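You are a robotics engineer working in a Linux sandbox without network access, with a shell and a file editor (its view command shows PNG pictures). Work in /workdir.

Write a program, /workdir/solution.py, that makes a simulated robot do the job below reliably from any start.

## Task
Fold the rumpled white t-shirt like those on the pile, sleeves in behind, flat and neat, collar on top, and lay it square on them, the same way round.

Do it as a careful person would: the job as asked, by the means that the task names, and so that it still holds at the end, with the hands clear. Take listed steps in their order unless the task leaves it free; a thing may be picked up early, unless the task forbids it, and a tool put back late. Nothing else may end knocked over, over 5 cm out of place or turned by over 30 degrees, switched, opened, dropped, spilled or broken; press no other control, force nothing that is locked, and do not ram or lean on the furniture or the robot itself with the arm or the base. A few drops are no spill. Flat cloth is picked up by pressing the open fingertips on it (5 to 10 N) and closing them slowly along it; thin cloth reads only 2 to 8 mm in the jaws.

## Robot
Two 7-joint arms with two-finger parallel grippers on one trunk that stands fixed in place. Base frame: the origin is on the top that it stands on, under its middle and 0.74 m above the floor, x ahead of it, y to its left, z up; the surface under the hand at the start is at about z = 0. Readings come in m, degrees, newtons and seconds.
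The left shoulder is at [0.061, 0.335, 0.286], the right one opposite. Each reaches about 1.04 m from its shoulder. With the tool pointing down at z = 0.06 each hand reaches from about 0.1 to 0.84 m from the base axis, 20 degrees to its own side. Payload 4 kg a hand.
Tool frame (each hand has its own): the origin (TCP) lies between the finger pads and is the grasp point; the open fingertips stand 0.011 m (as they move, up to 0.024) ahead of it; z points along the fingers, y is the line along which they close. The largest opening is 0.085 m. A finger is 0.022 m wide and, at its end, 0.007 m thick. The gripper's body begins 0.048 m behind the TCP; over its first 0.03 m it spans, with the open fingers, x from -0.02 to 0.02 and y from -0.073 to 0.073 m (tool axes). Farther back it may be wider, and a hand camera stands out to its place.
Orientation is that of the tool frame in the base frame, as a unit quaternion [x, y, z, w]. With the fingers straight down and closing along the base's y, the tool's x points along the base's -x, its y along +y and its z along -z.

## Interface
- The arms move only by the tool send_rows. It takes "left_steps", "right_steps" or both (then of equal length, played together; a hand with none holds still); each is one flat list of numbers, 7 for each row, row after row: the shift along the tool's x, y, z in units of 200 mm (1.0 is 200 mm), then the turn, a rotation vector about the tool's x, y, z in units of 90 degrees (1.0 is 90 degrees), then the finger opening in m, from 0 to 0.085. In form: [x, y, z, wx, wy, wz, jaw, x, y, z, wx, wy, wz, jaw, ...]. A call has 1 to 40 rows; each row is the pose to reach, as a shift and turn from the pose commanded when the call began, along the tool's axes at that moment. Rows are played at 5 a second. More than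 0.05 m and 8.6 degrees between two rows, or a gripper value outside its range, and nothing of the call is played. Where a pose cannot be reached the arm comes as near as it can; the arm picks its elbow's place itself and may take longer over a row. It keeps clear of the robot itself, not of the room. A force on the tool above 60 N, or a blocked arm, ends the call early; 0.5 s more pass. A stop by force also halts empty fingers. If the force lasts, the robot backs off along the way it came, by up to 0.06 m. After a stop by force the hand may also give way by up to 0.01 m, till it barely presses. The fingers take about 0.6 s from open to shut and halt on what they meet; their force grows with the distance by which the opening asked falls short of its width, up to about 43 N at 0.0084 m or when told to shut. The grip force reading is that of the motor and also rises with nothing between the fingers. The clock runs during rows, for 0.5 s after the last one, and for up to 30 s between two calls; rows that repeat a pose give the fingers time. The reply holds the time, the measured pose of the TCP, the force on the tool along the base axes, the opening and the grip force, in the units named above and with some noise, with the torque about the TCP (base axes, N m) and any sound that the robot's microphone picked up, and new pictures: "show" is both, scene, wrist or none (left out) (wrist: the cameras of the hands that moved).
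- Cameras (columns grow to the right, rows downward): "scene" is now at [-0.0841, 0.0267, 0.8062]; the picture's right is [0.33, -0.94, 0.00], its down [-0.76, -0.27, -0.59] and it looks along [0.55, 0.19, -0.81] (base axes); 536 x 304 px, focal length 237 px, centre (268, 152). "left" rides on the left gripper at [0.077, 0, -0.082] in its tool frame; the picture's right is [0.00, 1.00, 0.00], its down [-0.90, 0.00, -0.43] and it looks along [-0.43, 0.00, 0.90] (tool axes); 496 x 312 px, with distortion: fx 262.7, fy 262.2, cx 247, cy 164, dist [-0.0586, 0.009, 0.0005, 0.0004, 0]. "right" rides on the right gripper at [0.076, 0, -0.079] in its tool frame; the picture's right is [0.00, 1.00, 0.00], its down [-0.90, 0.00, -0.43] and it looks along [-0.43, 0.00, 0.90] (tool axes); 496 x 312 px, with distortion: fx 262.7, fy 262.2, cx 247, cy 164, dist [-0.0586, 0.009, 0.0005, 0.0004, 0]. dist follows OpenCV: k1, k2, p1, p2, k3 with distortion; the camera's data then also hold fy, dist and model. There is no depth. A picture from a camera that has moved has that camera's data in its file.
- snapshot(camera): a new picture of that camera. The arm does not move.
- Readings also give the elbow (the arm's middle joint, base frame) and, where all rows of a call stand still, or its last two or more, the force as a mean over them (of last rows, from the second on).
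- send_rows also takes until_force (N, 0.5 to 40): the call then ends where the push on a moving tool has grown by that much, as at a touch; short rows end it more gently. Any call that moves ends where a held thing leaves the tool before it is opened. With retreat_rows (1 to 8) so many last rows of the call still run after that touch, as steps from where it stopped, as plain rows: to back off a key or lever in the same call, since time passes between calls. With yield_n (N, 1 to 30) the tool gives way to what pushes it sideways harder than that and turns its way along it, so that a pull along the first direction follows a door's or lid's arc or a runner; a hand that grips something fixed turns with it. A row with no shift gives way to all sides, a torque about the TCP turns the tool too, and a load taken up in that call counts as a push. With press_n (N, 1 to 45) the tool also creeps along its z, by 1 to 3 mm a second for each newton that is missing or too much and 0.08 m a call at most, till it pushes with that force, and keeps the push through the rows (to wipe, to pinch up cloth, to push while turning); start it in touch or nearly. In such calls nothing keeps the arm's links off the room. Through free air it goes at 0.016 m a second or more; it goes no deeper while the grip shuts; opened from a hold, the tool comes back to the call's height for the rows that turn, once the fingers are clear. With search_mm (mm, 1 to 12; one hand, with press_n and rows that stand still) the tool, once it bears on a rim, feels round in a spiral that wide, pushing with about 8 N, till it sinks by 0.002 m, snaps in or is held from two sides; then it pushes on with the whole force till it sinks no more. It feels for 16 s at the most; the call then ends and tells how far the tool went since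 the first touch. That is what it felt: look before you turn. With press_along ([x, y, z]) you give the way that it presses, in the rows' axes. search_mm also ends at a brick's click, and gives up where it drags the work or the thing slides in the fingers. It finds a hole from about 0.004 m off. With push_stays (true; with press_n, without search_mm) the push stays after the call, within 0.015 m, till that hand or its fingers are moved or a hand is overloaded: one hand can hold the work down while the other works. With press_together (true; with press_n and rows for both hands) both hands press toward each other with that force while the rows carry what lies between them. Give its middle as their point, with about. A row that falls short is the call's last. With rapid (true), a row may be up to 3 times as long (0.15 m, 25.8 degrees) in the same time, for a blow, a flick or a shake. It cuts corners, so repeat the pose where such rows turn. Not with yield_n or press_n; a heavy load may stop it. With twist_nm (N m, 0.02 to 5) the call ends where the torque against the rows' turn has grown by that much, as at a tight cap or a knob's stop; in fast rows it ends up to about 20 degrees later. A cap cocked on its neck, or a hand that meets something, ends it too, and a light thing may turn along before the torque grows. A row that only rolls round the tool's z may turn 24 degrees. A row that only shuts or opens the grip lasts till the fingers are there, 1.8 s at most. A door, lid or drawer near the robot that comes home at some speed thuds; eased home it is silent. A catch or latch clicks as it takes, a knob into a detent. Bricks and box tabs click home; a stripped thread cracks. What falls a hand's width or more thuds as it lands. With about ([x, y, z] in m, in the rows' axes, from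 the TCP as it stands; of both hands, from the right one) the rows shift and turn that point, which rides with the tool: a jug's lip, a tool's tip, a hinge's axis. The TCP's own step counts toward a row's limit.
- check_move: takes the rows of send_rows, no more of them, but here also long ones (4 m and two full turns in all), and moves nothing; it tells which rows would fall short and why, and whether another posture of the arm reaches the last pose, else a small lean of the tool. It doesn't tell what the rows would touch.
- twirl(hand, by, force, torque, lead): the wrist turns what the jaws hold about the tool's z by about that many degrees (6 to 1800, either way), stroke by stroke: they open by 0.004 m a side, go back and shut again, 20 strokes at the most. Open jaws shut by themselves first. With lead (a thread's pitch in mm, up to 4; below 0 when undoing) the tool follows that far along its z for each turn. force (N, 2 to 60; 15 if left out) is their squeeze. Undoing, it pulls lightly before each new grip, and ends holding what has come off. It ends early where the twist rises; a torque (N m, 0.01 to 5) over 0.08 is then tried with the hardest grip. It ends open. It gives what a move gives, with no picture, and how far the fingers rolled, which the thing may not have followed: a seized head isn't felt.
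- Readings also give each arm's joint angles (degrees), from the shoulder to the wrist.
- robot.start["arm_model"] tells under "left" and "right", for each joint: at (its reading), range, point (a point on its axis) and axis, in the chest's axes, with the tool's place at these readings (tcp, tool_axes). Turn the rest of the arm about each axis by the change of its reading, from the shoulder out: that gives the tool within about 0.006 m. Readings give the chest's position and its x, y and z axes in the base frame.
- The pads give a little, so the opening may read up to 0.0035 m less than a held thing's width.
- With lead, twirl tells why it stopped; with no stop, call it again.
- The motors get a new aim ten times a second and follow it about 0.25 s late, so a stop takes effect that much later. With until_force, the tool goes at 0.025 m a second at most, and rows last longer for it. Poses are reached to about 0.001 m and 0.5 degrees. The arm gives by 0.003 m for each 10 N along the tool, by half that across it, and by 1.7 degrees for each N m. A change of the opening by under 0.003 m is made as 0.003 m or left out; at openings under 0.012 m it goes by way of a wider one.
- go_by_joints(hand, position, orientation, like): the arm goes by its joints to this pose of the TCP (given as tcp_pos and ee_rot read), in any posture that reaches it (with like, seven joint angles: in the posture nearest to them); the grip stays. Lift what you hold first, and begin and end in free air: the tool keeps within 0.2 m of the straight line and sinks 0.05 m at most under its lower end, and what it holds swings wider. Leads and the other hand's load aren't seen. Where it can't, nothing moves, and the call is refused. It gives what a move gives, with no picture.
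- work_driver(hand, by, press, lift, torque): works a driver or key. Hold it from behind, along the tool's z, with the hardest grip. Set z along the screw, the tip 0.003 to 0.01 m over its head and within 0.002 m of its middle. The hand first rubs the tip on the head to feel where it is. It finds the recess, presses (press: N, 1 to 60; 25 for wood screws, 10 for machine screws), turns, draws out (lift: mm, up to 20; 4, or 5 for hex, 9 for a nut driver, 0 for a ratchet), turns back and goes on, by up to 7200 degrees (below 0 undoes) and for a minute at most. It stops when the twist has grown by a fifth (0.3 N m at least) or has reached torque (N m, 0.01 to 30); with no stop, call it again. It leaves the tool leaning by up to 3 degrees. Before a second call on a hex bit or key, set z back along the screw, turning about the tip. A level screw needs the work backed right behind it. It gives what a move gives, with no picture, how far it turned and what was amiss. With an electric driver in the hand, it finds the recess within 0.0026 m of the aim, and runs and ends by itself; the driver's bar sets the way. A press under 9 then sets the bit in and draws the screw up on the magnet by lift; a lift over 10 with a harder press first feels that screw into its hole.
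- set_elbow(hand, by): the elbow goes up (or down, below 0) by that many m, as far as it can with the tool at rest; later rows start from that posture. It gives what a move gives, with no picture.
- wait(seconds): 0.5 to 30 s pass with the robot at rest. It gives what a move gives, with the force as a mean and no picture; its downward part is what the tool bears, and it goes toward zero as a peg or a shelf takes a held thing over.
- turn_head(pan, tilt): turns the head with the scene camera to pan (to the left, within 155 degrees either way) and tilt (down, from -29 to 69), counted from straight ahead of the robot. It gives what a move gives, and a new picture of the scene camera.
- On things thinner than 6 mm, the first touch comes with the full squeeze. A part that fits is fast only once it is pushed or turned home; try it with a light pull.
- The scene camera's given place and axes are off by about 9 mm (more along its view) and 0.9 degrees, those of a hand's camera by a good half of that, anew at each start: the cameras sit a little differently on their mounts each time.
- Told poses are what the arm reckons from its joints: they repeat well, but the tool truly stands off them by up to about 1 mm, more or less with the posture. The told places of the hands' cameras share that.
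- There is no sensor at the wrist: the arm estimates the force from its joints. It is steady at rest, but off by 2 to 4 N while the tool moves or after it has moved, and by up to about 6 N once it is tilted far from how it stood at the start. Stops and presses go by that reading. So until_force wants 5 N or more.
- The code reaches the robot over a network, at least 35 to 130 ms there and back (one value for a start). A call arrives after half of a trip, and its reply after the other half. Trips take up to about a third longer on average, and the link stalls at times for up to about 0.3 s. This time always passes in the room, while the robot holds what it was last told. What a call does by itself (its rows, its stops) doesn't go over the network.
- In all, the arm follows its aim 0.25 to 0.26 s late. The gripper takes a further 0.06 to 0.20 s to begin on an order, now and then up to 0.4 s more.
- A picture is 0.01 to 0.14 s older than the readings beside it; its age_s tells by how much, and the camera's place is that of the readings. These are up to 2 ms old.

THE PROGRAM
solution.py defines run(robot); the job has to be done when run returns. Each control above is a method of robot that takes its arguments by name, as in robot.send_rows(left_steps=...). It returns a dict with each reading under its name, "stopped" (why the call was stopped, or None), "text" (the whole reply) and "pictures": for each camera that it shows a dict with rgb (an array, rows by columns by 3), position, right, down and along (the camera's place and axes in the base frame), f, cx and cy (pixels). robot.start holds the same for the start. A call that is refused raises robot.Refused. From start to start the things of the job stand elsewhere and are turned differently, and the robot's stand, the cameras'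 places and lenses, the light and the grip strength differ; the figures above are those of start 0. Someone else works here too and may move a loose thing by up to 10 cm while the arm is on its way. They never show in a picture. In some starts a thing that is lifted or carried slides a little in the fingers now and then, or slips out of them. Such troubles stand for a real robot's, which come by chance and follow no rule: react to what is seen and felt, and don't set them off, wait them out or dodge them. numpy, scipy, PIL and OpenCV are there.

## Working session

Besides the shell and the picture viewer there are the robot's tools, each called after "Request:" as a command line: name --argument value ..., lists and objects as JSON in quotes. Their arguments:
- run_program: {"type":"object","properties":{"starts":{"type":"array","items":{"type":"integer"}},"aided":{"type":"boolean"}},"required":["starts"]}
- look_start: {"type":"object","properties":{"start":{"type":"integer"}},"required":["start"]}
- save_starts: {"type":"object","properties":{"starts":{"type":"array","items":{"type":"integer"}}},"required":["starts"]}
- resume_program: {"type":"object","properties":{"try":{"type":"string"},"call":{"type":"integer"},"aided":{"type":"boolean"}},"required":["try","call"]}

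Start 0 reads:
time_s: 0.0
left_tcp_pos: [0.4383, 0.4868, 0.348]
left_ee_rot: [0.0, 1.0, 0.0, 0.0]
left_contact_force: [0.0, 0.0, 0.0]
left_torque: [0.0, 0.0, 0.0]
left_grip_width: 0.0851
left_grip_force: 0.1
left_joint angles: [13.0, 16.1, 48.6, 84.7, -12.1, 84.6, -144.4]
left_elbow: [0.1803, 0.3099, 0.6891]
right_tcp_pos: [0.371, 0.0598, 0.3008]
right_ee_rot: [0.0, 1.0, 0.0, 0.0]
right_contact_force: [0.0, 0.0, 0.0]
right_torque: [0.0, 0.0, 0.0]
right_grip_width: 0.0851
right_grip_force: 0.0
right_joint angles: [53.8, 26.5, 4.3, 72.9, -2.0, 80.6, 130.3]
right_elbow: [0.1749, -0.181, 0.6618]
chest position: [0.0, 0.0001, 0.2859]
chest axes: [[1.0, -0.0002, 0.0], [0.0002, 1.0, 0.0], [0.0, 0.0, 1.0]]
head pan, tilt: [19.4, 54.1]
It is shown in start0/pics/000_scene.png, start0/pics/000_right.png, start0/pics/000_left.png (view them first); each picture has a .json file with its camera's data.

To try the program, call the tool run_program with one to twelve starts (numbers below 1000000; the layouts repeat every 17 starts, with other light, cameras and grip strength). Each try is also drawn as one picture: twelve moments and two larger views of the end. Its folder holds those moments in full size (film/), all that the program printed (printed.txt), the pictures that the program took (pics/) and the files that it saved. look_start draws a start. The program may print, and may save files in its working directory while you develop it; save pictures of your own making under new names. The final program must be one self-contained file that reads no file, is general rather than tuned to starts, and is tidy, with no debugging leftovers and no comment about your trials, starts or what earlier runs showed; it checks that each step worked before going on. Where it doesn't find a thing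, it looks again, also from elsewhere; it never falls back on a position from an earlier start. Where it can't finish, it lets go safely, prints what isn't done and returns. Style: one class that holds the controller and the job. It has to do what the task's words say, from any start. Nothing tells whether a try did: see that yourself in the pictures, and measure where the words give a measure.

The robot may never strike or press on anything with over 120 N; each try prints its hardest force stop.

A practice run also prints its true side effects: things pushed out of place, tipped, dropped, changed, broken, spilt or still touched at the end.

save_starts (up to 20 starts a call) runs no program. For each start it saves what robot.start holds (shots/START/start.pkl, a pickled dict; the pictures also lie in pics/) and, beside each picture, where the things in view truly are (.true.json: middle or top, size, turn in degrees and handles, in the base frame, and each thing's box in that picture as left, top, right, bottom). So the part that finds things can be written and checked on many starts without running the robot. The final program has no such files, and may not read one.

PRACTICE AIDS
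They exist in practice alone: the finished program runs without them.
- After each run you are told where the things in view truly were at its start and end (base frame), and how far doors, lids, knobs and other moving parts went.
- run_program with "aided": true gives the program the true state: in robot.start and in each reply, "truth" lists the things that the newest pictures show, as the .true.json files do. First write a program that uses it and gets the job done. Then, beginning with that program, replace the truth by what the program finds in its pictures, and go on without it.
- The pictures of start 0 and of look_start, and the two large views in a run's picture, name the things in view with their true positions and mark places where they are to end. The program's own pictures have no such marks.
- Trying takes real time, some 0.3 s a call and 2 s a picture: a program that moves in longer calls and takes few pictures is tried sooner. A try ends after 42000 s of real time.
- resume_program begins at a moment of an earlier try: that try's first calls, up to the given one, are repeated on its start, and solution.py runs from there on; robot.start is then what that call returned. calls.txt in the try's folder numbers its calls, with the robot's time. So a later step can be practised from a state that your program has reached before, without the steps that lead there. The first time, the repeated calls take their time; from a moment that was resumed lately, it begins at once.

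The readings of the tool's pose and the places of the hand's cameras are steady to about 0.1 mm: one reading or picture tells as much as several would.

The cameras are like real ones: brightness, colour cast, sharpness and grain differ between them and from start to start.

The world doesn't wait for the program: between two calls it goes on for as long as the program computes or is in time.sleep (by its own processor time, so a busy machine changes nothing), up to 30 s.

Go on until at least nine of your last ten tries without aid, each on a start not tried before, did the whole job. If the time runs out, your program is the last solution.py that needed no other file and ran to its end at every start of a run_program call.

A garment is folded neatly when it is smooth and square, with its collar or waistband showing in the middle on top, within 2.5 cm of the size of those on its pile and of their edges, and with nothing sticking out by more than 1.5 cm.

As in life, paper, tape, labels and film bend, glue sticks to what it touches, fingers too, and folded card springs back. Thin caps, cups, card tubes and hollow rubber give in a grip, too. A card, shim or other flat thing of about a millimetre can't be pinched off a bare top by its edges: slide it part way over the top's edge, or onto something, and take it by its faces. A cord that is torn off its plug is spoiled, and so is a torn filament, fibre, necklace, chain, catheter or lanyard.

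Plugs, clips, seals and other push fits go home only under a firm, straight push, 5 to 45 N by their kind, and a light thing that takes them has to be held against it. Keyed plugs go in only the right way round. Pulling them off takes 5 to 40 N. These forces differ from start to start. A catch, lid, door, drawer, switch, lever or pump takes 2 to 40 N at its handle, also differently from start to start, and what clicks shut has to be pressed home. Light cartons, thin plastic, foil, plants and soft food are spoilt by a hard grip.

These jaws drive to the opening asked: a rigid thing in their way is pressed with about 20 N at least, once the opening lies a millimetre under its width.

```bash
cd /workdir; ls -laR . | head -50; cat start0/pics/*.json; nproc; free -g; python3 -c "import numpy, scipy, cv2, PIL; print(numpy.__version__, scipy.__version__, cv2.__version__, PIL.__version__)"; pip list 2>/dev/null
```

```text
.:
total 16
drwxr-xr-x  4 agent agent 4096 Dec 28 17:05 .
drwxr-xr-x 22 root  root  4096 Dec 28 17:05 ..
drwxr-xr-x  2 agent agent 4096 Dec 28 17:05 pics
drwxr-xr-x  3 agent agent 4096 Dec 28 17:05 start0

./pics:
total 8
drwxr-xr-x 2 agent agent 4096 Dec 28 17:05 .
drwxr-xr-x 4 agent agent 4096 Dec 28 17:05 ..

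./start0:
total 12
drwxr-xr-x 3 agent agent 4096 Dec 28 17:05 .
drwxr-xr-x 4 agent agent 4096 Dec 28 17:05 ..
drwxr-xr-x 2 agent agent 4096 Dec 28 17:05 pics

./start0/pics:
total 652
drwxr-xr-x 2 agent agent   4096 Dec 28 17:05 .
drwxr-xr-x 3 agent agent   4096 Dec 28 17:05 ..
-rw-r--r-- 1 agent agent    273 Jan  1  1970 000_left.json
-rw-r--r-- 1 agent agent 226578 Jan  1  1970 000_left.png
-rw-r--r-- 1 agent agent    270 Jan  1  1970 000_right.json
-rw-r--r-- 1 agent agent 178914 Jan  1  1970 000_right.png
-rw-r--r-- 1 agent agent    197 Jan  1  1970 000_scene.json
-rw-r--r-- 1 agent agent 236446 Jan  1  1970 000_scene.png
{"position": [0.3613, 0.486, 0.4306], "right": [-0.0002, 1.0, -0.0008], "down": [0.9021, 0.0006, 0.4315], "along": [0.4315, -0.0007, -0.9021], "f": 262.7, "cx": 247.0, "cy": 164.0, "fy": 262.2, "dist": [-0.0586, 0.009, 0.0005, 0.0004, 0], "model": "radial", "age_s": 0.044}{"position": [0.2945, 0.0595, 0.3791], "right": [-0.0, 1.0, 0.0002], "down": [0.9024, -0.0001, 0.4309], "along": [0.4309, 0.0003, -0.9024], "f": 262.7, "cx": 247.0, "cy": 164.0, "fy": 262.2, "dist": [-0.0586, 0.009, 0.0005, 0.0004, 0], "model": "radial", "age_s": 0.032}{"position": [-0.0841, 0.0267, 0.8062], "right": [0.3312, -0.9436, 0.0], "down": [-0.7646, -0.2684, -0.586], "along": [0.5529, 0.194, -0.8103], "f": 236.7, "cx": 268.0, "cy": 152.0, "age_s": 0.031}2
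               total        used        free      shared  buff/cache   available
Mem:               3           0           3           0           0           3
Swap:              0           0           0
2.3.5 1.16.1 4.12.0 12.3.0
```

View /workdir/start0/pics/000_scene.png

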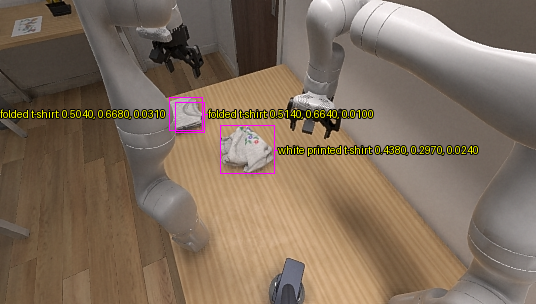

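View /workdir/start0/pics/000_right.png

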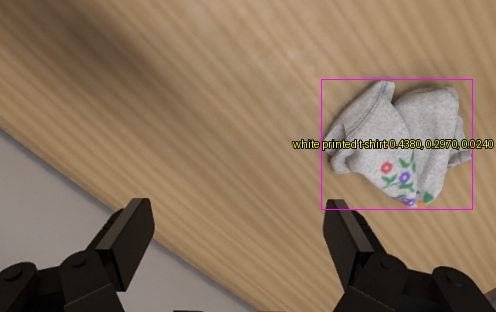

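View /workdir/start0/pics/000_left.png

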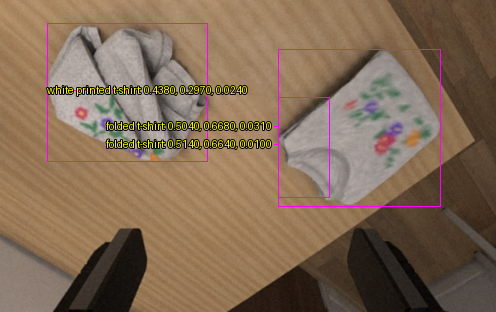

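Request:
save_starts --starts '[0,1,2,3,4,5,6,7,8,9,10,11,12,13,14,15,16]'

```text
shots/0: start.pkl, pics/000_scene.true.json, pics/000_right.true.json, pics/000_left.true.json
shots/1: start.pkl, pics/000_scene.true.json, pics/000_right.true.json, pics/000_left.true.json
shots/2: start.pkl, pics/000_scene.true.json, pics/000_right.true.json, pics/000_left.true.json
shots/3: start.pkl, pics/000_scene.true.json, pics/000_right.true.json, pics/000_left.true.json
shots/4: start.pkl, pics/000_scene.true.json, pics/000_right.true.json, pics/000_left.true.json
shots/5: start.pkl, pics/000_scene.true.json, pics/000_right.true.json, pics/000_left.true.json
shots/6: start.pkl, pics/000_scene.true.json, pics/000_right.true.json, pics/000_left.true.json
shots/7: start.pkl, pics/000_scene.true.json, pics/000_right.true.json, pics/000_left.true.json
shots/8: start.pkl, pics/000_scene.true.json, pics/000_right.true.json, pics/000_left.true.json
shots/9: start.pkl, pics/000_scene.true.json, pics/000_right.true.json, pics/000_left.true.json
shots/10: start.pkl, pics/000_scene.true.json, pics/000_right.true.json, pics/000_left.true.json
shots/11: start.pkl, pics/000_scene.true.json, pics/000_right.true.json, pics/000_left.true.json
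shots/12: start.pkl, pics/000_scene.true.json, pics/000_right.true.json, pics/000_left.true.json
shots/13: start.pkl, pics/000_scene.true.json, pics/000_right.true.json, pics/000_left.true.json
shots/14: start.pkl, pics/000_scene.true.json, pics/000_right.true.json, pics/000_left.true.json
shots/15: start.pkl, pics/000_scene.true.json, pics/000_right.true.json, pics/000_left.true.json
shots/16: start.pkl, pics/000_scene.true.json, pics/000_right.true.json, pics/000_left.true.json
```

Request:
look_start --start 1

```text
time_s: 0.0
left_tcp_pos: [0.4683, 0.6187, 0.2779]
left_ee_rot: [0.001, 1.0, -0.001, 0.001]
left_contact_force: [0.0, 0.0, 0.0]
left_torque: [0.0, 0.0, 0.0]
left_grip_width: 0.0853
left_grip_force: 0.2
left_joint angles: [-15.4, 29.4, 33.7, 76.7, -16.2, 78.8, -131.1]
left_elbow: [0.2599, 0.392, 0.6511]
right_tcp_pos: [0.3764, 0.0029, 0.3322]
right_ee_rot: [0.001, 1.0, 0.001, 0.0]
right_contact_force: [0.0, 0.0, 0.0]
right_torque: [0.0, 0.0, 0.0]
right_grip_width: 0.0853
right_grip_force: 0.1
right_joint angles: [47.5, 20.3, 1.8, 76.7, -0.7, 82.9, 134.2]
right_elbow: [0.163, -0.226, 0.68]
chest position: [-0.0, -0.0002, 0.2859]
chest axes: [[1.0, -0.0002, 0.0], [0.0002, 1.0, 0.0], [0.0, 0.0, 1.0]]
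head pan, tilt: [34.5, 62.8]
pictures: runs/002_start1/pics/000_scene.png, runs/002_start1/pics/000_right.png, runs/002_start1/pics/000_left.png
```

```bash
cd /workdir; ls -R shots/0 runs; cat shots/0/pics/*.true.json; python3 -c "
import pickle
s=pickle.load(open('shots/0/start.pkl','rb'))
for k,v in s.items():
    if k=='pictures':
        for c,p in v.items(): print(c,{a:(b if a!='rgb' else b.shape) for a,b in p.items()})
    else: print(k,repr(v))
"
```

```text
runs:
002_start1

runs/002_start1:
pics

runs/002_start1/pics:
000_left.json
000_left.png
000_right.json
000_right.png
000_scene.json
000_scene.png

shots/0:
pics
start.pkl

shots/0/pics:
000_left.json
000_left.png
000_left.true.json
000_right.json
000_right.png
000_right.true.json
000_scene.json
000_scene.png
000_scene.true.json
{"time_s": 0.0, "things": [{"name": "white printed t-shirt", "centre": [0.438, 0.297, 0.024], "corners": [[0.451, 0.426, 0.012], [0.343, 0.248, 0.011], [0.445, 0.18, 0.001], [0.536, 0.369, 0.027]], "top_z": 0.068, "own_corners": [[0.456, 0.322, 0.001], [0.431, 0.317, 0.001], [0.415, 0.248, 0.001], [0.399, 0.37, 0.007]], "lies_open": 0.23, "neck": [0.477, 0.251, 0.01], "box": [47, 23, 207, 161]}, {"name": "folded t-shirt", "centre": [0.504, 0.668, 0.031], "size": [0.189, 0.229, 0.021], "yaw": -133.0, "tilt": 0, "foot_top_z": [0.021, 0.042], "box": [278, 49, 440, 206]}, {"name": "folded t-shirt", "centre": [0.514, 0.664, 0.01], "size": [0.189, 0.229, 0.021], "yaw": -136.0, "tilt": 0, "foot_top_z": [-0.002, 0.022], "box": [278, 97, 329, 197]}]}{"time_s": 0.0, "things": [{"name": "white printed t-shirt", "centre": [0.438, 0.297, 0.024], "corners": [[0.451, 0.426, 0.012], [0.343, 0.248, 0.011], [0.445, 0.18, 0.001], [0.536, 0.369, 0.027]], "top_z": 0.068, "own_corners": [[0.456, 0.322,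 0.001], [0.431, 0.317, 0.001], [0.415, 0.248, 0.001], [0.399, 0.37, 0.007]], "lies_open": 0.23, "neck": [0.477, 0.251, 0.01], "box": [321, 79, 472, 209]}, {"name": "folded t-shirt", "centre": [0.504, 0.668, 0.031], "size": [0.189, 0.229, 0.021], "yaw": -133.0, "tilt": 0, "foot_top_z": [0.021, 0.042]}, {"name": "folded t-shirt", "centre": [0.514, 0.664, 0.01], "size": [0.189, 0.229, 0.021], "yaw": -136.0, "tilt": 0, "foot_top_z": [-0.002, 0.022]}]}{"time_s": 0.0, "things": [{"name": "white printed t-shirt", "centre": [0.438, 0.297, 0.024], "corners": [[0.451, 0.426, 0.012], [0.343, 0.248, 0.011], [0.445, 0.18, 0.001], [0.536, 0.369, 0.027]], "top_z": 0.068, "own_corners": [[0.456, 0.322, 0.001], [0.431, 0.317, 0.001], [0.415, 0.248, 0.001], [0.399, 0.37, 0.007]], "lies_open": 0.23, "neck": [0.477, 0.251, 0.01], "box": [220, 125, 274, 173]}, {"name": "folded t-shirt", "centre": [0.504, 0.668, 0.031], "size": [0.189, 0.229, 0.021], "yaw": -133.0, "tilt": 0, "foot_top_z": [0.021, 0.042], "box": [169, 97, 202, 130]}, {"name": "folded t-shirt", "centre": [0.514, 0.664, 0.01], "size": [0.189, 0.229, 0.021], "yaw": -136.0, "tilt": 0, "foot_top_z": [-0.002, 0.022], "box": [175, 102, 204, 132]}]}stopped None
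text 'time_s: 0.0\nleft_tcp_pos: [0.4383, 0.4868, 0.348]\nleft_ee_rot: [0.0, 1.0, 0.0, 0.0]\nleft_contact_force: [0.0, 0.0, 0.0]\nleft_torque: [0.0, 0.0, 0.0]\nleft_grip_width: 0.0851\nleft_grip_force: 0.1\nleft_joint angles: [13.0, 16.1, 48.6, 84.7, -12.1, 84.6, -144.4]\nleft_elbow: [0.1803, 0.3099, 0.6891]\nright_tcp_pos: [0.371, 0.0598, 0.3008]\nright_ee_rot: [0.0, 1.0, 0.0, 0.0]\nright_contact_force: [0.0, 0.0, 0.0]\nright_torque: [0.0, 0.0, 0.0]\nright_grip_width: 0.0851\nright_grip_force: 0.0\nright_joint angles: [53.8, 26.5, 4.3, 72.9, -2.0, 80.6, 130.3]\nright_elbow: [0.1749, -0.181, 0.6618]\nchest position: [0.0, 0.0001, 0.2859]\nchest axes: [[1.0, -0.0002, 0.0], [0.0002, 1.0, 0.0], [0.0, 0.0, 1.0]]\nhead pan, tilt: [19.4, 54.1]'
time_s 0.0
left_tcp_pos [0.4383, 0.4868, 0.348]
left_ee_rot [0.0, 1.0, 0.0, 0.0]
left_contact_force [0.0, 0.0, 0.0]
left_torque [0.0, 0.0, 0.0]
left_grip_width 0.0851
left_grip_force 0.1
left_joint angles [13.0, 16.1, 48.6, 84.7, -12.1, 84.6, -144.4]
left_elbow [0.1803, 0.3099, 0.6891]
right_tcp_pos [0.371, 0.0598, 0.3008]
right_ee_rot [0.0, 1.0, 0.0, 0.0]
right_contact_force [0.0, 0.0, 0.0]
right_torque [0.0, 0.0, 0.0]
right_grip_width 0.0851
right_grip_force 0.0
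right_joint angles [53.8, 26.5, 4.3, 72.9, -2.0, 80.6, 130.3]
right_elbow [0.1749, -0.181, 0.6618]
chest position [0.0, 0.0001, 0.2859]
chest axes [[1.0, -0.0002, 0.0], [0.0002, 1.0, 0.0], [0.0, 0.0, 1.0]]
head pan, tilt [19.4, 54.1]
scene {'position': array([-0.0841,  0.0267,  0.8062]), 'right': array([ 0.3312, -0.9436,  0.    ]), 'down': array([-0.7646, -0.2684, -0.586 ]), 'along': array([ 0.5529,  0.194 , -0.8103]), 'f': 236.7, 'cx': 268.0, 'cy': 152.0, 'age_s': 0.031, 'rgb': (304, 536, 3)}
right {'position': array([0.2945, 0.0595, 0.3791]), 'right': array([-0.e+00,  1.e+00,  2.e-04]), 'down': array([ 9.024e-01, -1.000e-04,  4.309e-01]), 'along': array([ 4.309e-01,  3.000e-04, -9.024e-01]), 'f': 262.7, 'cx': 247.0, 'cy': 164.0, 'fy': 262.2, 'dist': array([-0.0586,  0.009 ,  0.0005,  0.0004,  0.    ]), 'model': 'radial', 'age_s': 0.032, 'rgb': (312, 496, 3)}
left {'position': array([0.3613, 0.486 , 0.4306]), 'right': array([-2.e-04,  1.e+00, -8.e-04]), 'down': array([9.021e-01, 6.000e-04, 4.315e-01]), 'along': array([ 4.315e-01, -7.000e-04, -9.021e-01]), 'f': 262.7, 'cx': 247.0, 'cy': 164.0, 'fy': 262.2, 'dist': array([-0.0586,  0.009 ,  0.0005,  0.0004,  0.    ]), 'model': 'radial', 'age_s': 0.044, 'rgb': (312, 496, 3)}
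arm_model {'left': {'at': [12.99, 16.14, 48.59, 84.73, -12.11, 84.56, -144.37], 'range': [[-175.0, 175.0], [-126.0, 126.0], [-175.0, 175.0], [2.0, 145.0], [-175.0, 175.0], [-117.0, 117.0], [-175.0, 175.0]], 'point': [[0.06, 0.33, -0.1283], [0.0612, 0.3352, 0.0], [0.1196, 0.3283, 0.2021], [0.1801, 0.31, 0.4029], [0.3523, 0.4257, 0.3818], [0.4381, 0.487, 0.3718], [0.4383, 0.4868, 0.2043]], 'axis': [[0.0, 0.0, -1.0], [0.2248, 0.9744, 0.0], [0.2708, -0.0625, 0.9606], [-0.5534, 0.8064, 0.2085], [0.8092, 0.5798, -0.0947], [-0.5825, 0.8128, -0.0005], [0.0004, -0.0003, -1.0]], 'slides': [False, False, False, False, False, False, False], 'tcp': [0.4383, 0.4868, 0.0623], 'tool_axes': [[-1.0, 0.0001, -0.0004], [0.0001, 1.0, -0.0003], [0.0004, -0.0003, -1.0]]}, 'right': {'at': [53.85, 26.54, 4.34, 72.93, -1.99, 80.58, 130.34], 'range': [[-175.0, 175.0], [-126.0, 126.0], [-175.0, 175.0], [2.0, 145.0], [-175.0, 175.0], [-117.0, 117.0], [-175.0, 175.0]], 'point': [[0.06, -0.33, -0.1283], [0.0643, -0.3332, 0.0], [0.125, -0.261, 0.1882], [0.1755, -0.181, 0.3762], [0.3038, -0.0202, 0.3419], [0.3713, 0.0595, 0.3246], [0.3712, 0.0598, 0.1572]], 'axis': [[0.0, 0.0, 1.0], [-0.8075, 0.5899, 0.0], [-0.2636, -0.3609, -0.8946], [-0.7652, 0.6429, -0.0338], [-0.6388, -0.7518, 0.1634], [-0.762, 0.6476, 0.0005], [0.0003, -0.0005, 1.0]], 'slides': [False, False, False, False, False, False, False], 'tcp': [0.3711, 0.0598, 0.0151], 'tool_axes': [[-1.0, 0.0003, 0.0003], [0.0003, 1.0, 0.0005], [-0.0003, 0.0005, -1.0]]}}
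```

```bash
cd /workdir; mkdir -p tools view; cat > tools/mont.py <<'E'
import pickle,cv2,numpy as np,sys
for part,rng in enumerate([range(0,6),range(6,12),range(12,17)]):
    rows=[]
    for i in rng:
        s=pickle.load(open(f'shots/{i}/start.pkl','rb'))
        ims=[]
        for c in ['scene','left','right']:
            im=s['pictures'][c]['rgb'][:,:,::-1].copy()
            im=cv2.copyMakeBorder(im,0,312-im.shape[0],0,0,cv2.BORDER_CONSTANT)
            cv2.putText(im,f'{i} {c}',(5,15),0,0.5,(0,255,255),1)
            ims.append(im)
        rows.append(np.hstack(ims))
    cv2.imwrite(f'view/m{part}.png',np.vstack(rows))
E
python3 tools/mont.py
```

```text
(no output)
```

View /workdir/view/m0.png

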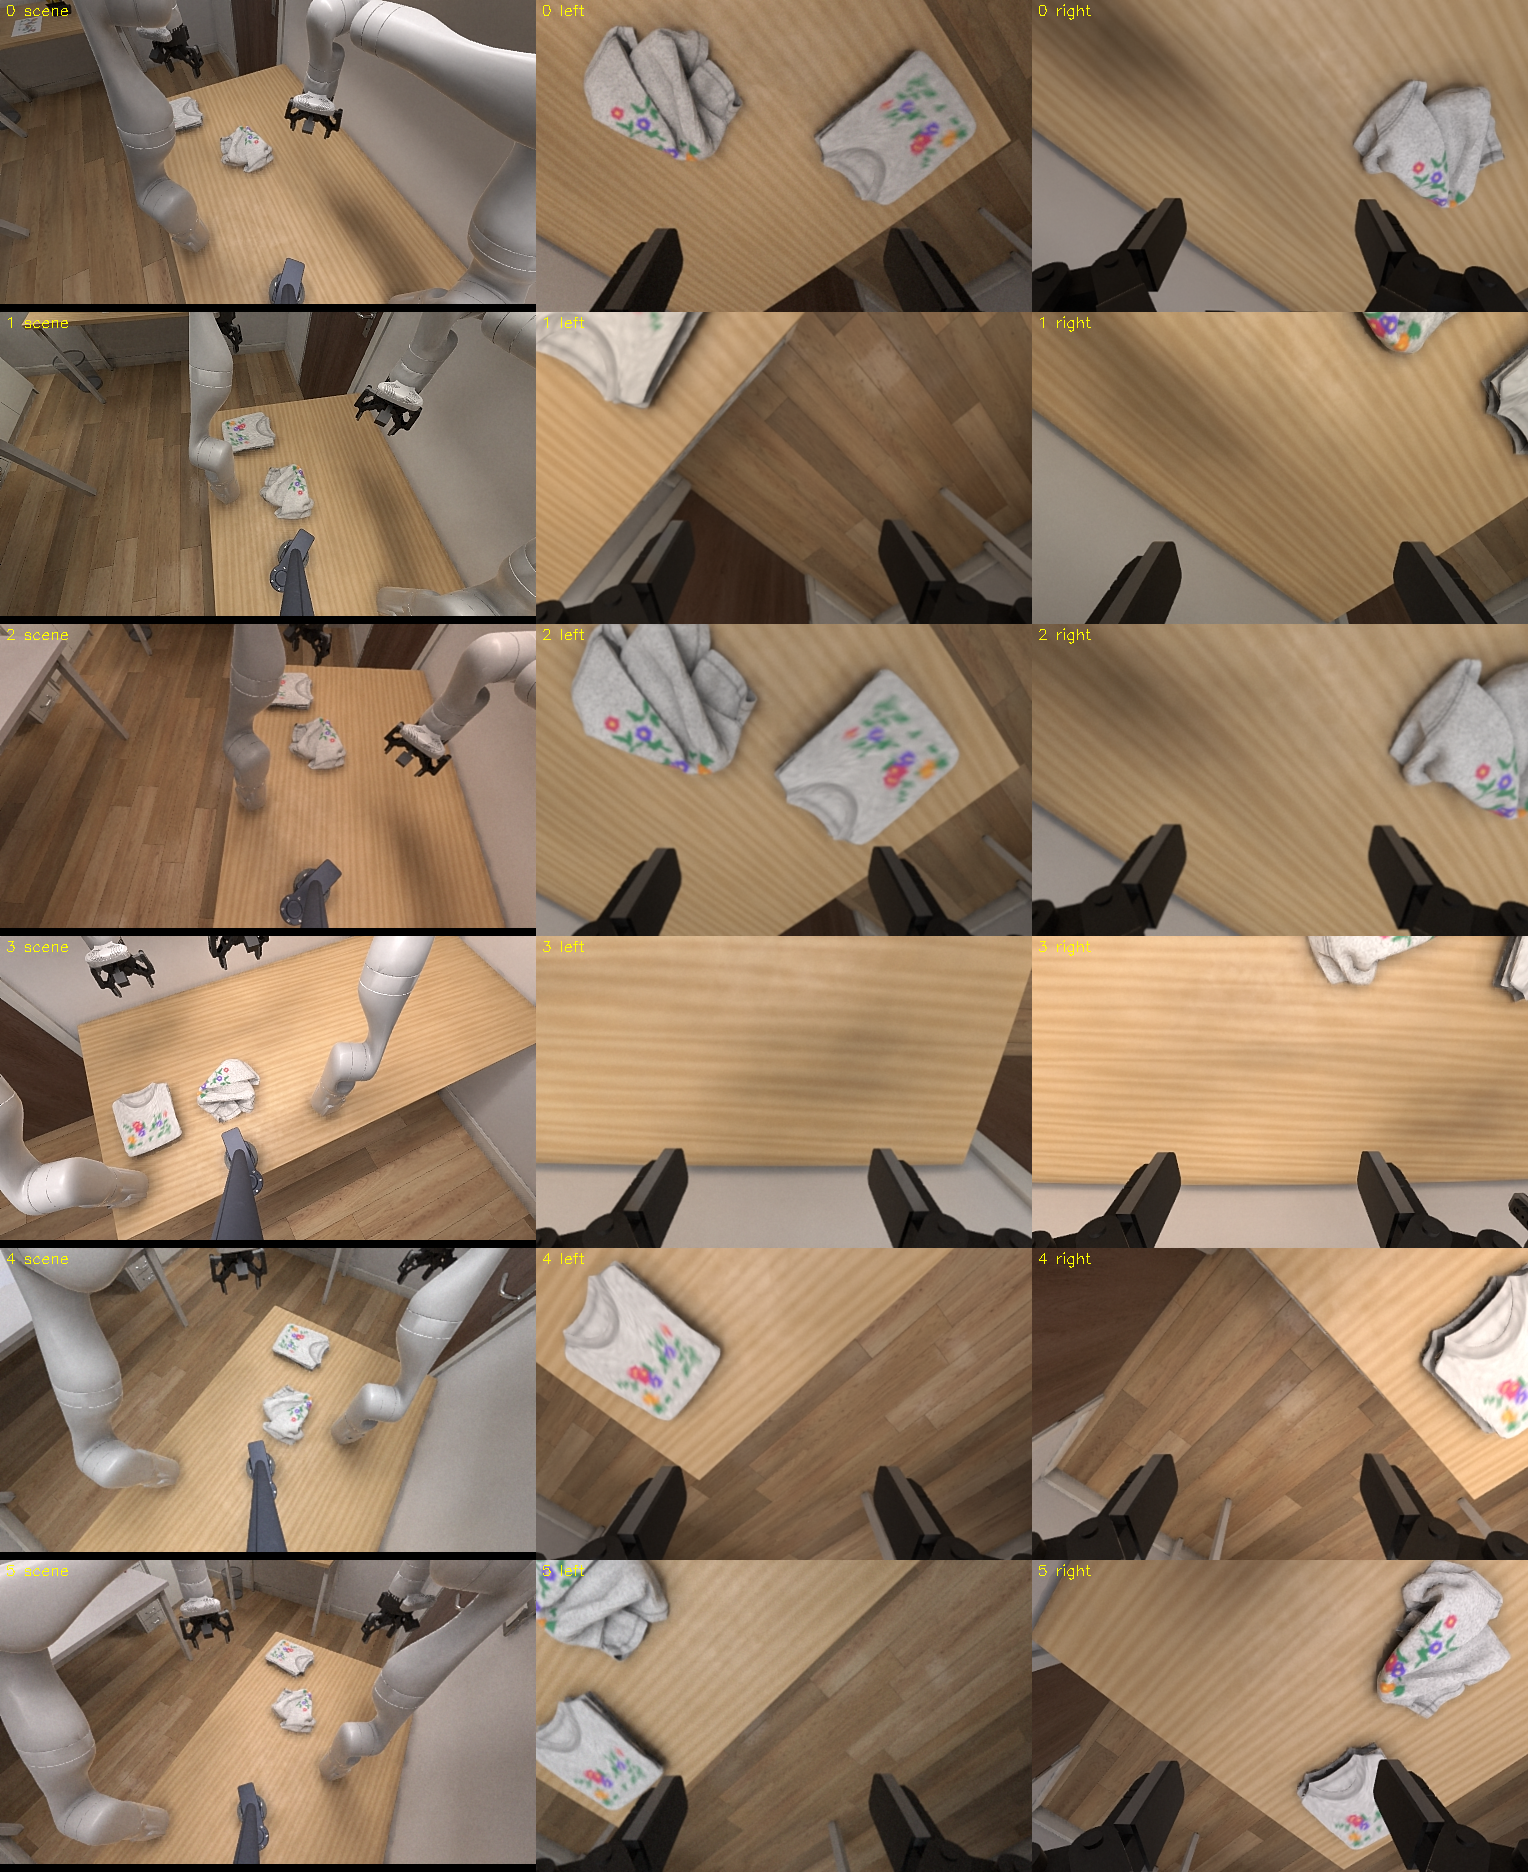

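View /workdir/view/m1.png

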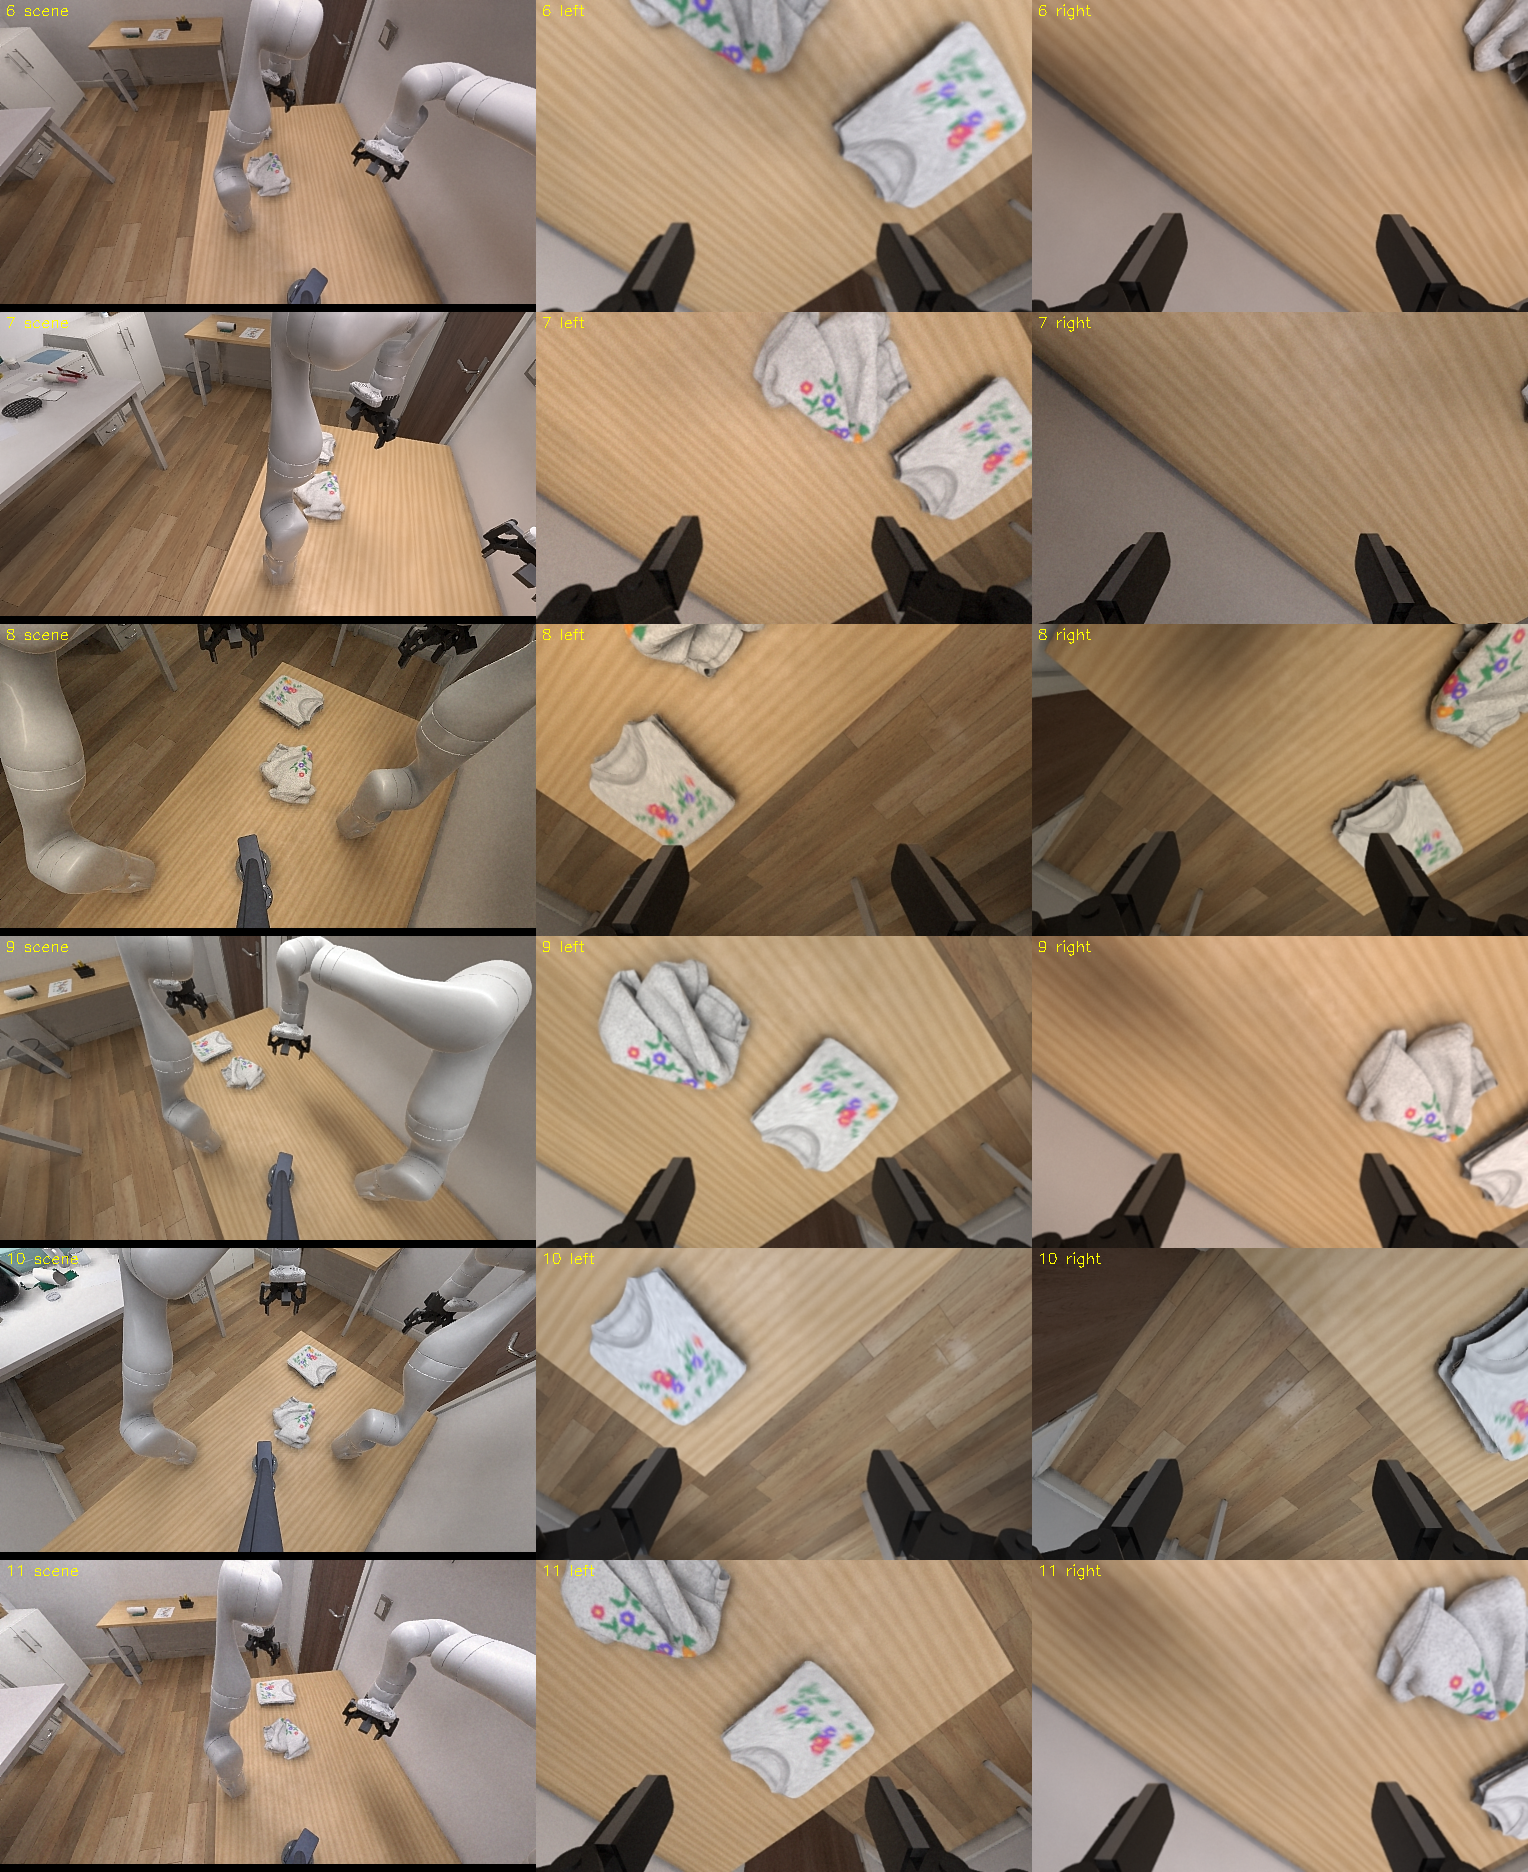

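View /workdir/view/m2.png

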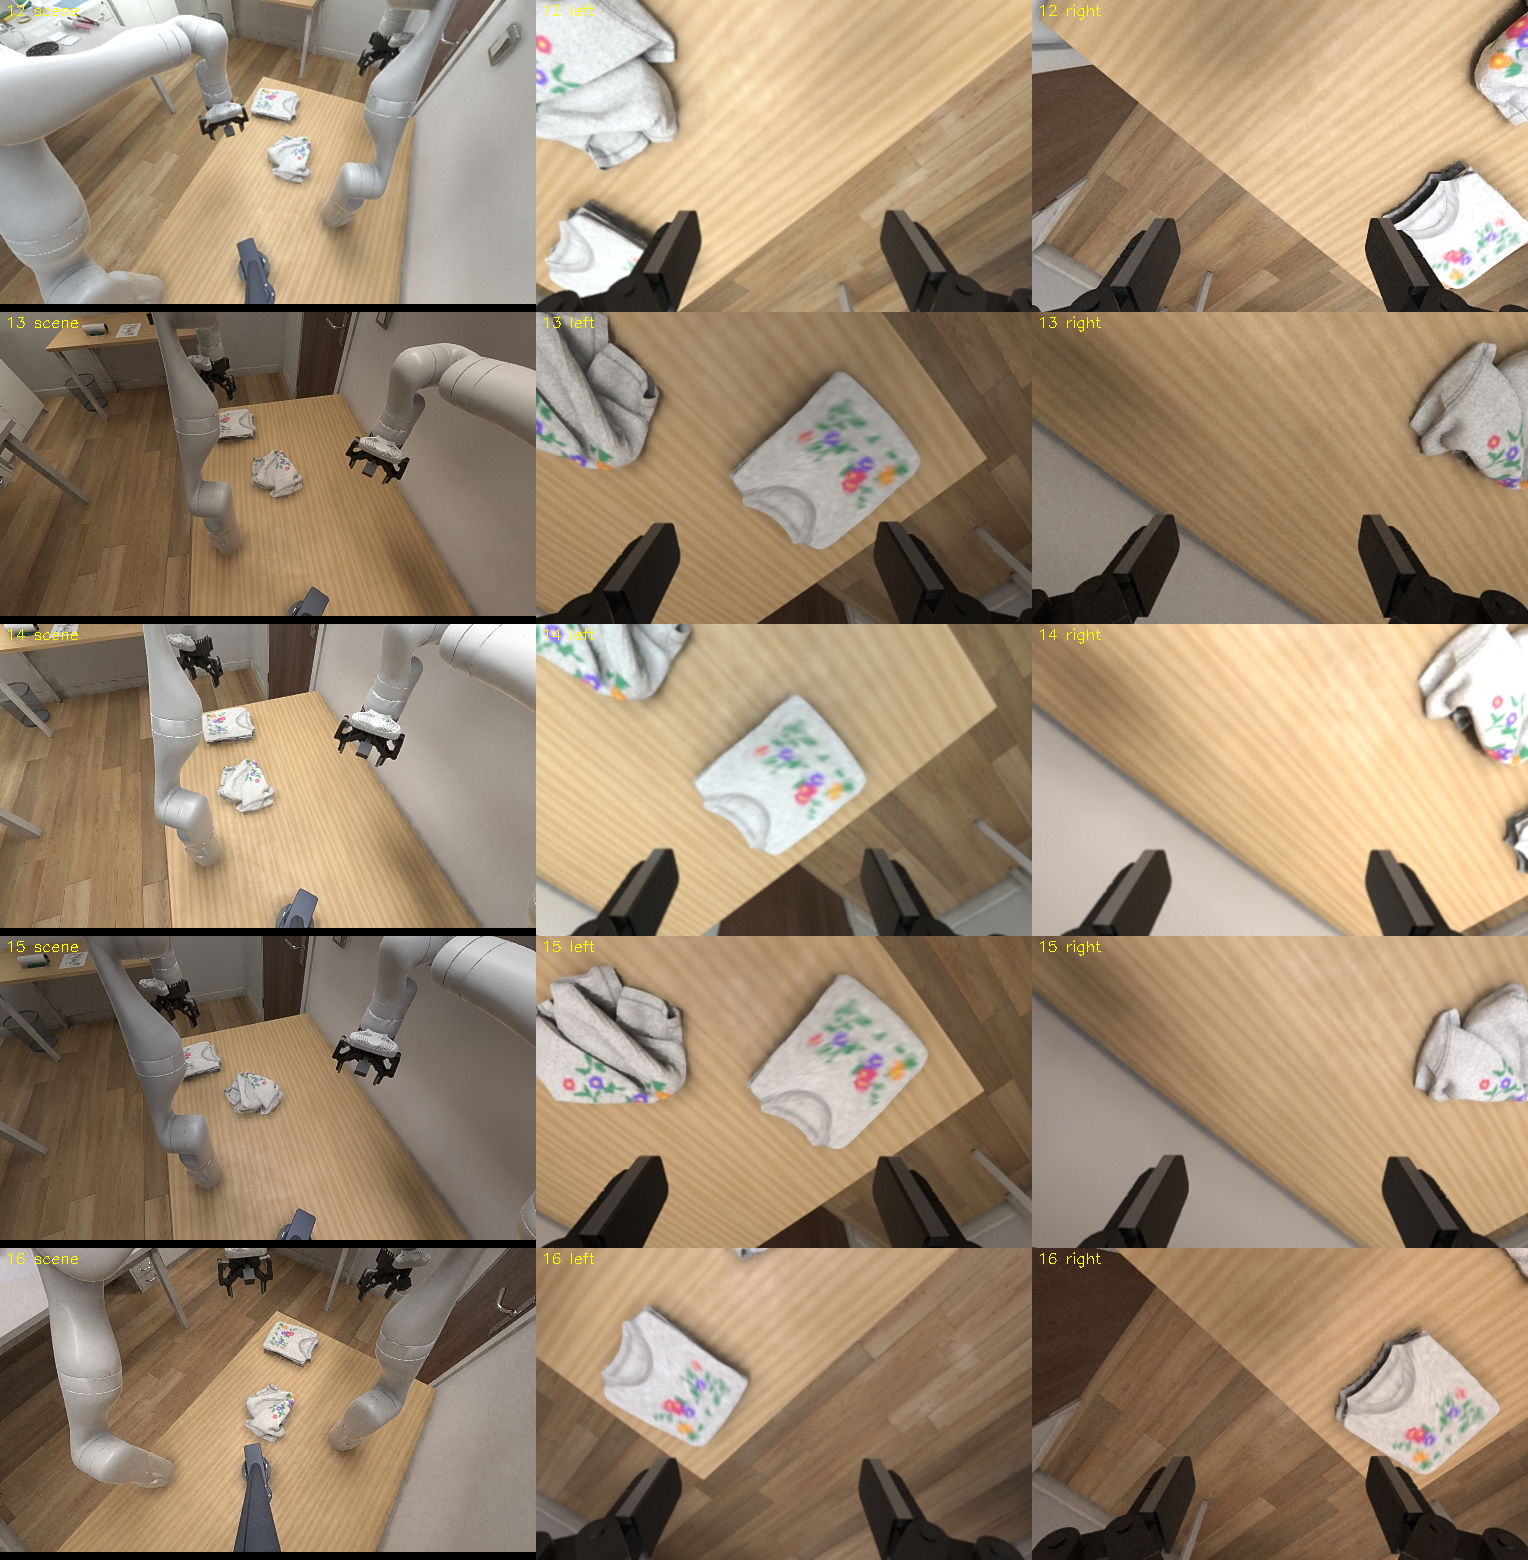

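```bash
cd /workdir; python3 -c "
import json,pickle
for i in range(17):
    d={}
    for c in ['scene','left','right']:
        for t in json.load(open(f'shots/{i}/pics/000_{c}.true.json'))['things']:
            t.pop('box',None); d[json.dumps(t)]=t
    s=pickle.load(open(f'shots/{i}/start.pkl','rb'))
    print(i,s['left_tcp_pos'],s['right_tcp_pos'],s['head pan, tilt'],s['chest position'], s['pictures']['scene']['position'],s['pictures']['scene']['f'],s['pictures']['left']['f'])
    for t in d.values():
        if 'white' in t['name']: print('   ',t['name'],t['centre'],t['lies_open'],t['top_z'])
        else: print('   ',t['name'],t.get('centre'),t.get('size'),t.get('yaw'))
"
```

```text
0 [0.4383, 0.4868, 0.348] [0.371, 0.0598, 0.3008] [19.4, 54.1] [0.0, 0.0001, 0.2859] [-0.0841  0.0267  0.8062] 236.7 262.7
    white printed t-shirt [0.438, 0.297, 0.024] 0.23 0.068
    folded t-shirt [0.504, 0.668, 0.031] [0.189, 0.229, 0.021] -133.0
    folded t-shirt [0.514, 0.664, 0.01] [0.189, 0.229, 0.021] -136.0
1 [0.4683, 0.6187, 0.2779] [0.3764, 0.0029, 0.3322] [34.5, 62.8] [-0.0, -0.0002, 0.2859] [-0.1029  0.0392  0.7948] 212.3 262.7
    white printed t-shirt [0.186, 0.13, 0.024] 0.23 0.068
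    folded t-shirt [0.323, 0.424, 0.031] [0.189, 0.229, 0.021] -129.0
    folded t-shirt [0.337, 0.421, 0.01] [0.189, 0.229, 0.021] -132.0
2 [0.4186, 0.4821, 0.2901] [0.3713, 0.0661, 0.2339] [48.6, 62.5] [-0.0001, 0.0001, 0.286] [-0.114   0.0523  0.7952] 247.0 262.7
    white printed t-shirt [0.378, 0.324, 0.024] 0.23 0.068
    folded t-shirt [0.475, 0.603, 0.031] [0.189, 0.229, 0.021] -132.0
    folded t-shirt [0.486, 0.599, 0.01] [0.189, 0.229, 0.021] -135.0
3 [0.5356, 0.0944, 0.2555] [0.4153, -0.1984, 0.3448] [-23.2, 68.4] [0.0001, -0.0, 0.2859] [-0.1039 -0.024   0.7884] 244.6 262.7
    white printed t-shirt [0.239, -0.056, 0.024] 0.23 0.068
    folded t-shirt [0.247, 0.229, 0.031] [0.189, 0.229, 0.021] -89.0
    folded t-shirt [0.257, 0.233, 0.01] [0.189, 0.229, 0.021] -92.0
4 [0.4568, -0.0532, 0.3641] [0.4521, -0.6292, 0.2969] [-13.6, 67.1] [0.0, -0.0001, 0.2859] [-0.0987 -0.0148  0.7899] 209.6 262.7
    white printed t-shirt [0.169, -0.139, 0.024] 0.23 0.068
    folded t-shirt [0.466, -0.284, 0.031] [0.189, 0.229, 0.021] 139.0
    folded t-shirt [0.462, -0.297, 0.01] [0.189, 0.229, 0.021] 137.0
5 [0.4596, -0.0124, 0.3639] [0.3498, -0.5403, 0.3471] [-17.1, 59.8] [0.0, 0.0, 0.2857] [-0.0899 -0.0216  0.7986] 203.3 262.7
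    white printed t-shirt [0.338, -0.287, 0.024] 0.23 0.068
6 [0.4298, 0.4495, 0.2798] [0.3746, 0.0387, 0.2681] [39.5, 51.9] [-0.0001, -0.0001, 0.2857] [-0.0959  0.0528  0.8093] 208.0 262.7
    white printed t-shirt [0.28, 0.376, 0.024] 0.23 0.068
    folded t-shirt [0.456, 0.645, 0.031] [0.189, 0.229, 0.021] -135.0
    folded t-shirt [0.465, 0.64, 0.01] [0.189, 0.229, 0.021] -138.0
7 [0.3881, 0.4267, 0.3437] [0.3758, 0.0112, 0.3095] [60.0, 47.0] [-0.0001, -0.0001, 0.2856] [-0.1159  0.0766  0.8167] 251.9 262.7
    white printed t-shirt [0.337, 0.493, 0.024] 0.23 0.068
    folded t-shirt [0.466, 0.739, 0.031] [0.189, 0.229, 0.021] -134.0
8 [0.456, -0.061, 0.3644] [0.3538, -0.518, 0.3493] [-13.4, 63.9] [0.0, -0.0001, 0.2859] [-0.0941 -0.0157  0.7935] 249.2 262.7
    white printed t-shirt [0.269, -0.186, 0.024] 0.23 0.068
    folded t-shirt [0.58, -0.279, 0.031] [0.189, 0.229, 0.021] 131.0
    folded t-shirt [0.572, -0.285, 0.01] [0.189, 0.229, 0.021] 128.0
9 [0.4557, 0.4861, 0.3458] [0.3689, 0.0726, 0.3125] [14.7, 58.2] [-0.0001, 0.0, 0.2857] [-0.087   0.0192  0.8007] 182.2 262.7
    white printed t-shirt [0.447, 0.306, 0.024] 0.24 0.068
    folded t-shirt [0.589, 0.556, 0.031] [0.189, 0.229, 0.021] -129.0
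    folded t-shirt [0.604, 0.553, 0.01] [0.189, 0.229, 0.021] -131.0
10 [0.4541, -0.0711, 0.3639] [0.4461, -0.6055, 0.2742] [-2.8, 63.4] [-0.0, 0.0001, 0.2858] [-0.0918 -0.0033  0.794 ] 182.7 262.7
    white printed t-shirt [0.176, -0.136, 0.024] 0.23 0.068
    folded t-shirt [0.482, -0.257, 0.031] [0.189, 0.229, 0.021] 132.0
    folded t-shirt [0.475, -0.264, 0.01] [0.189, 0.229, 0.021] 129.0
11 [0.4561, 0.4767, 0.337] [0.3754, 0.0214, 0.303] [36.5, 49.5] [-0.0, 0.0001, 0.2856] [-0.091   0.0511  0.8129] 195.0 262.7
    white printed t-shirt [0.368, 0.28, 0.024] 0.23 0.068
    folded t-shirt [0.595, 0.502, 0.031] [0.189, 0.229, 0.021] -136.0
    folded t-shirt [0.604, 0.496, 0.01] [0.189, 0.229, 0.021] -138.0
12 [0.372, -0.0565, 0.2547] [0.4342, -0.6476, 0.2781] [-21.5, 56.9] [0.0001, -0.0001, 0.2857] [-0.0883 -0.0283  0.8023] 218.3 262.7
    white printed t-shirt [0.334, -0.286, 0.024] 0.23 0.068
    folded t-shirt [0.647, -0.345, 0.031] [0.189, 0.229, 0.021] 144.0
13 [0.415, 0.6276, 0.2727] [0.3746, 0.0387, 0.2754] [36.0, 51.7] [-0.0, 0.0001, 0.2856] [-0.0925  0.0489  0.8096] 236.7 262.7
    white printed t-shirt [0.378, 0.344, 0.024] 0.23 0.068
    folded t-shirt [0.493, 0.684, 0.031] [0.189, 0.229, 0.021] -134.0
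    folded t-shirt [0.502, 0.679, 0.01] [0.189, 0.229, 0.021] -137.0
14 [0.4773, 0.5755, 0.3] [0.3758, 0.0201, 0.3238] [27.8, 54.3] [0.0002, -0.0001, 0.2858] [-0.0889  0.0374  0.806 ] 250.7 262.7
    white printed t-shirt [0.326, 0.342, 0.024] 0.24 0.068
    folded t-shirt [0.561, 0.576, 0.031] [0.189, 0.229, 0.021] -139.0
    folded t-shirt [0.568, 0.569, 0.01] [0.189, 0.229, 0.021] -141.0
15 [0.3878, 0.5994, 0.3067] [0.3762, 0.012, 0.3475] [26.9, 51.7] [-0.0001, -0.0, 0.2857] [-0.0857  0.0376  0.8096] 241.8 262.7
    white printed t-shirt [0.411, 0.346, 0.024] 0.23 0.068
    folded t-shirt [0.447, 0.679, 0.031] [0.189, 0.229, 0.021] -128.0
    folded t-shirt [0.462, 0.677, 0.01] [0.189, 0.229, 0.021] -130.0
16 [0.4557, -0.0614, 0.3634] [0.4274, -0.473, 0.313] [-11.8, 64.2] [-0.0001, 0.0001, 0.2857] [-0.0942 -0.0138  0.7931] 216.2 262.7
    white printed t-shirt [0.207, -0.087, 0.024] 0.23 0.068
    folded t-shirt [0.523, -0.25, 0.031] [0.189, 0.229, 0.021] 144.0
    folded t-shirt [0.523, -0.266, 0.01] [0.189, 0.229, 0.021] 141.0
```

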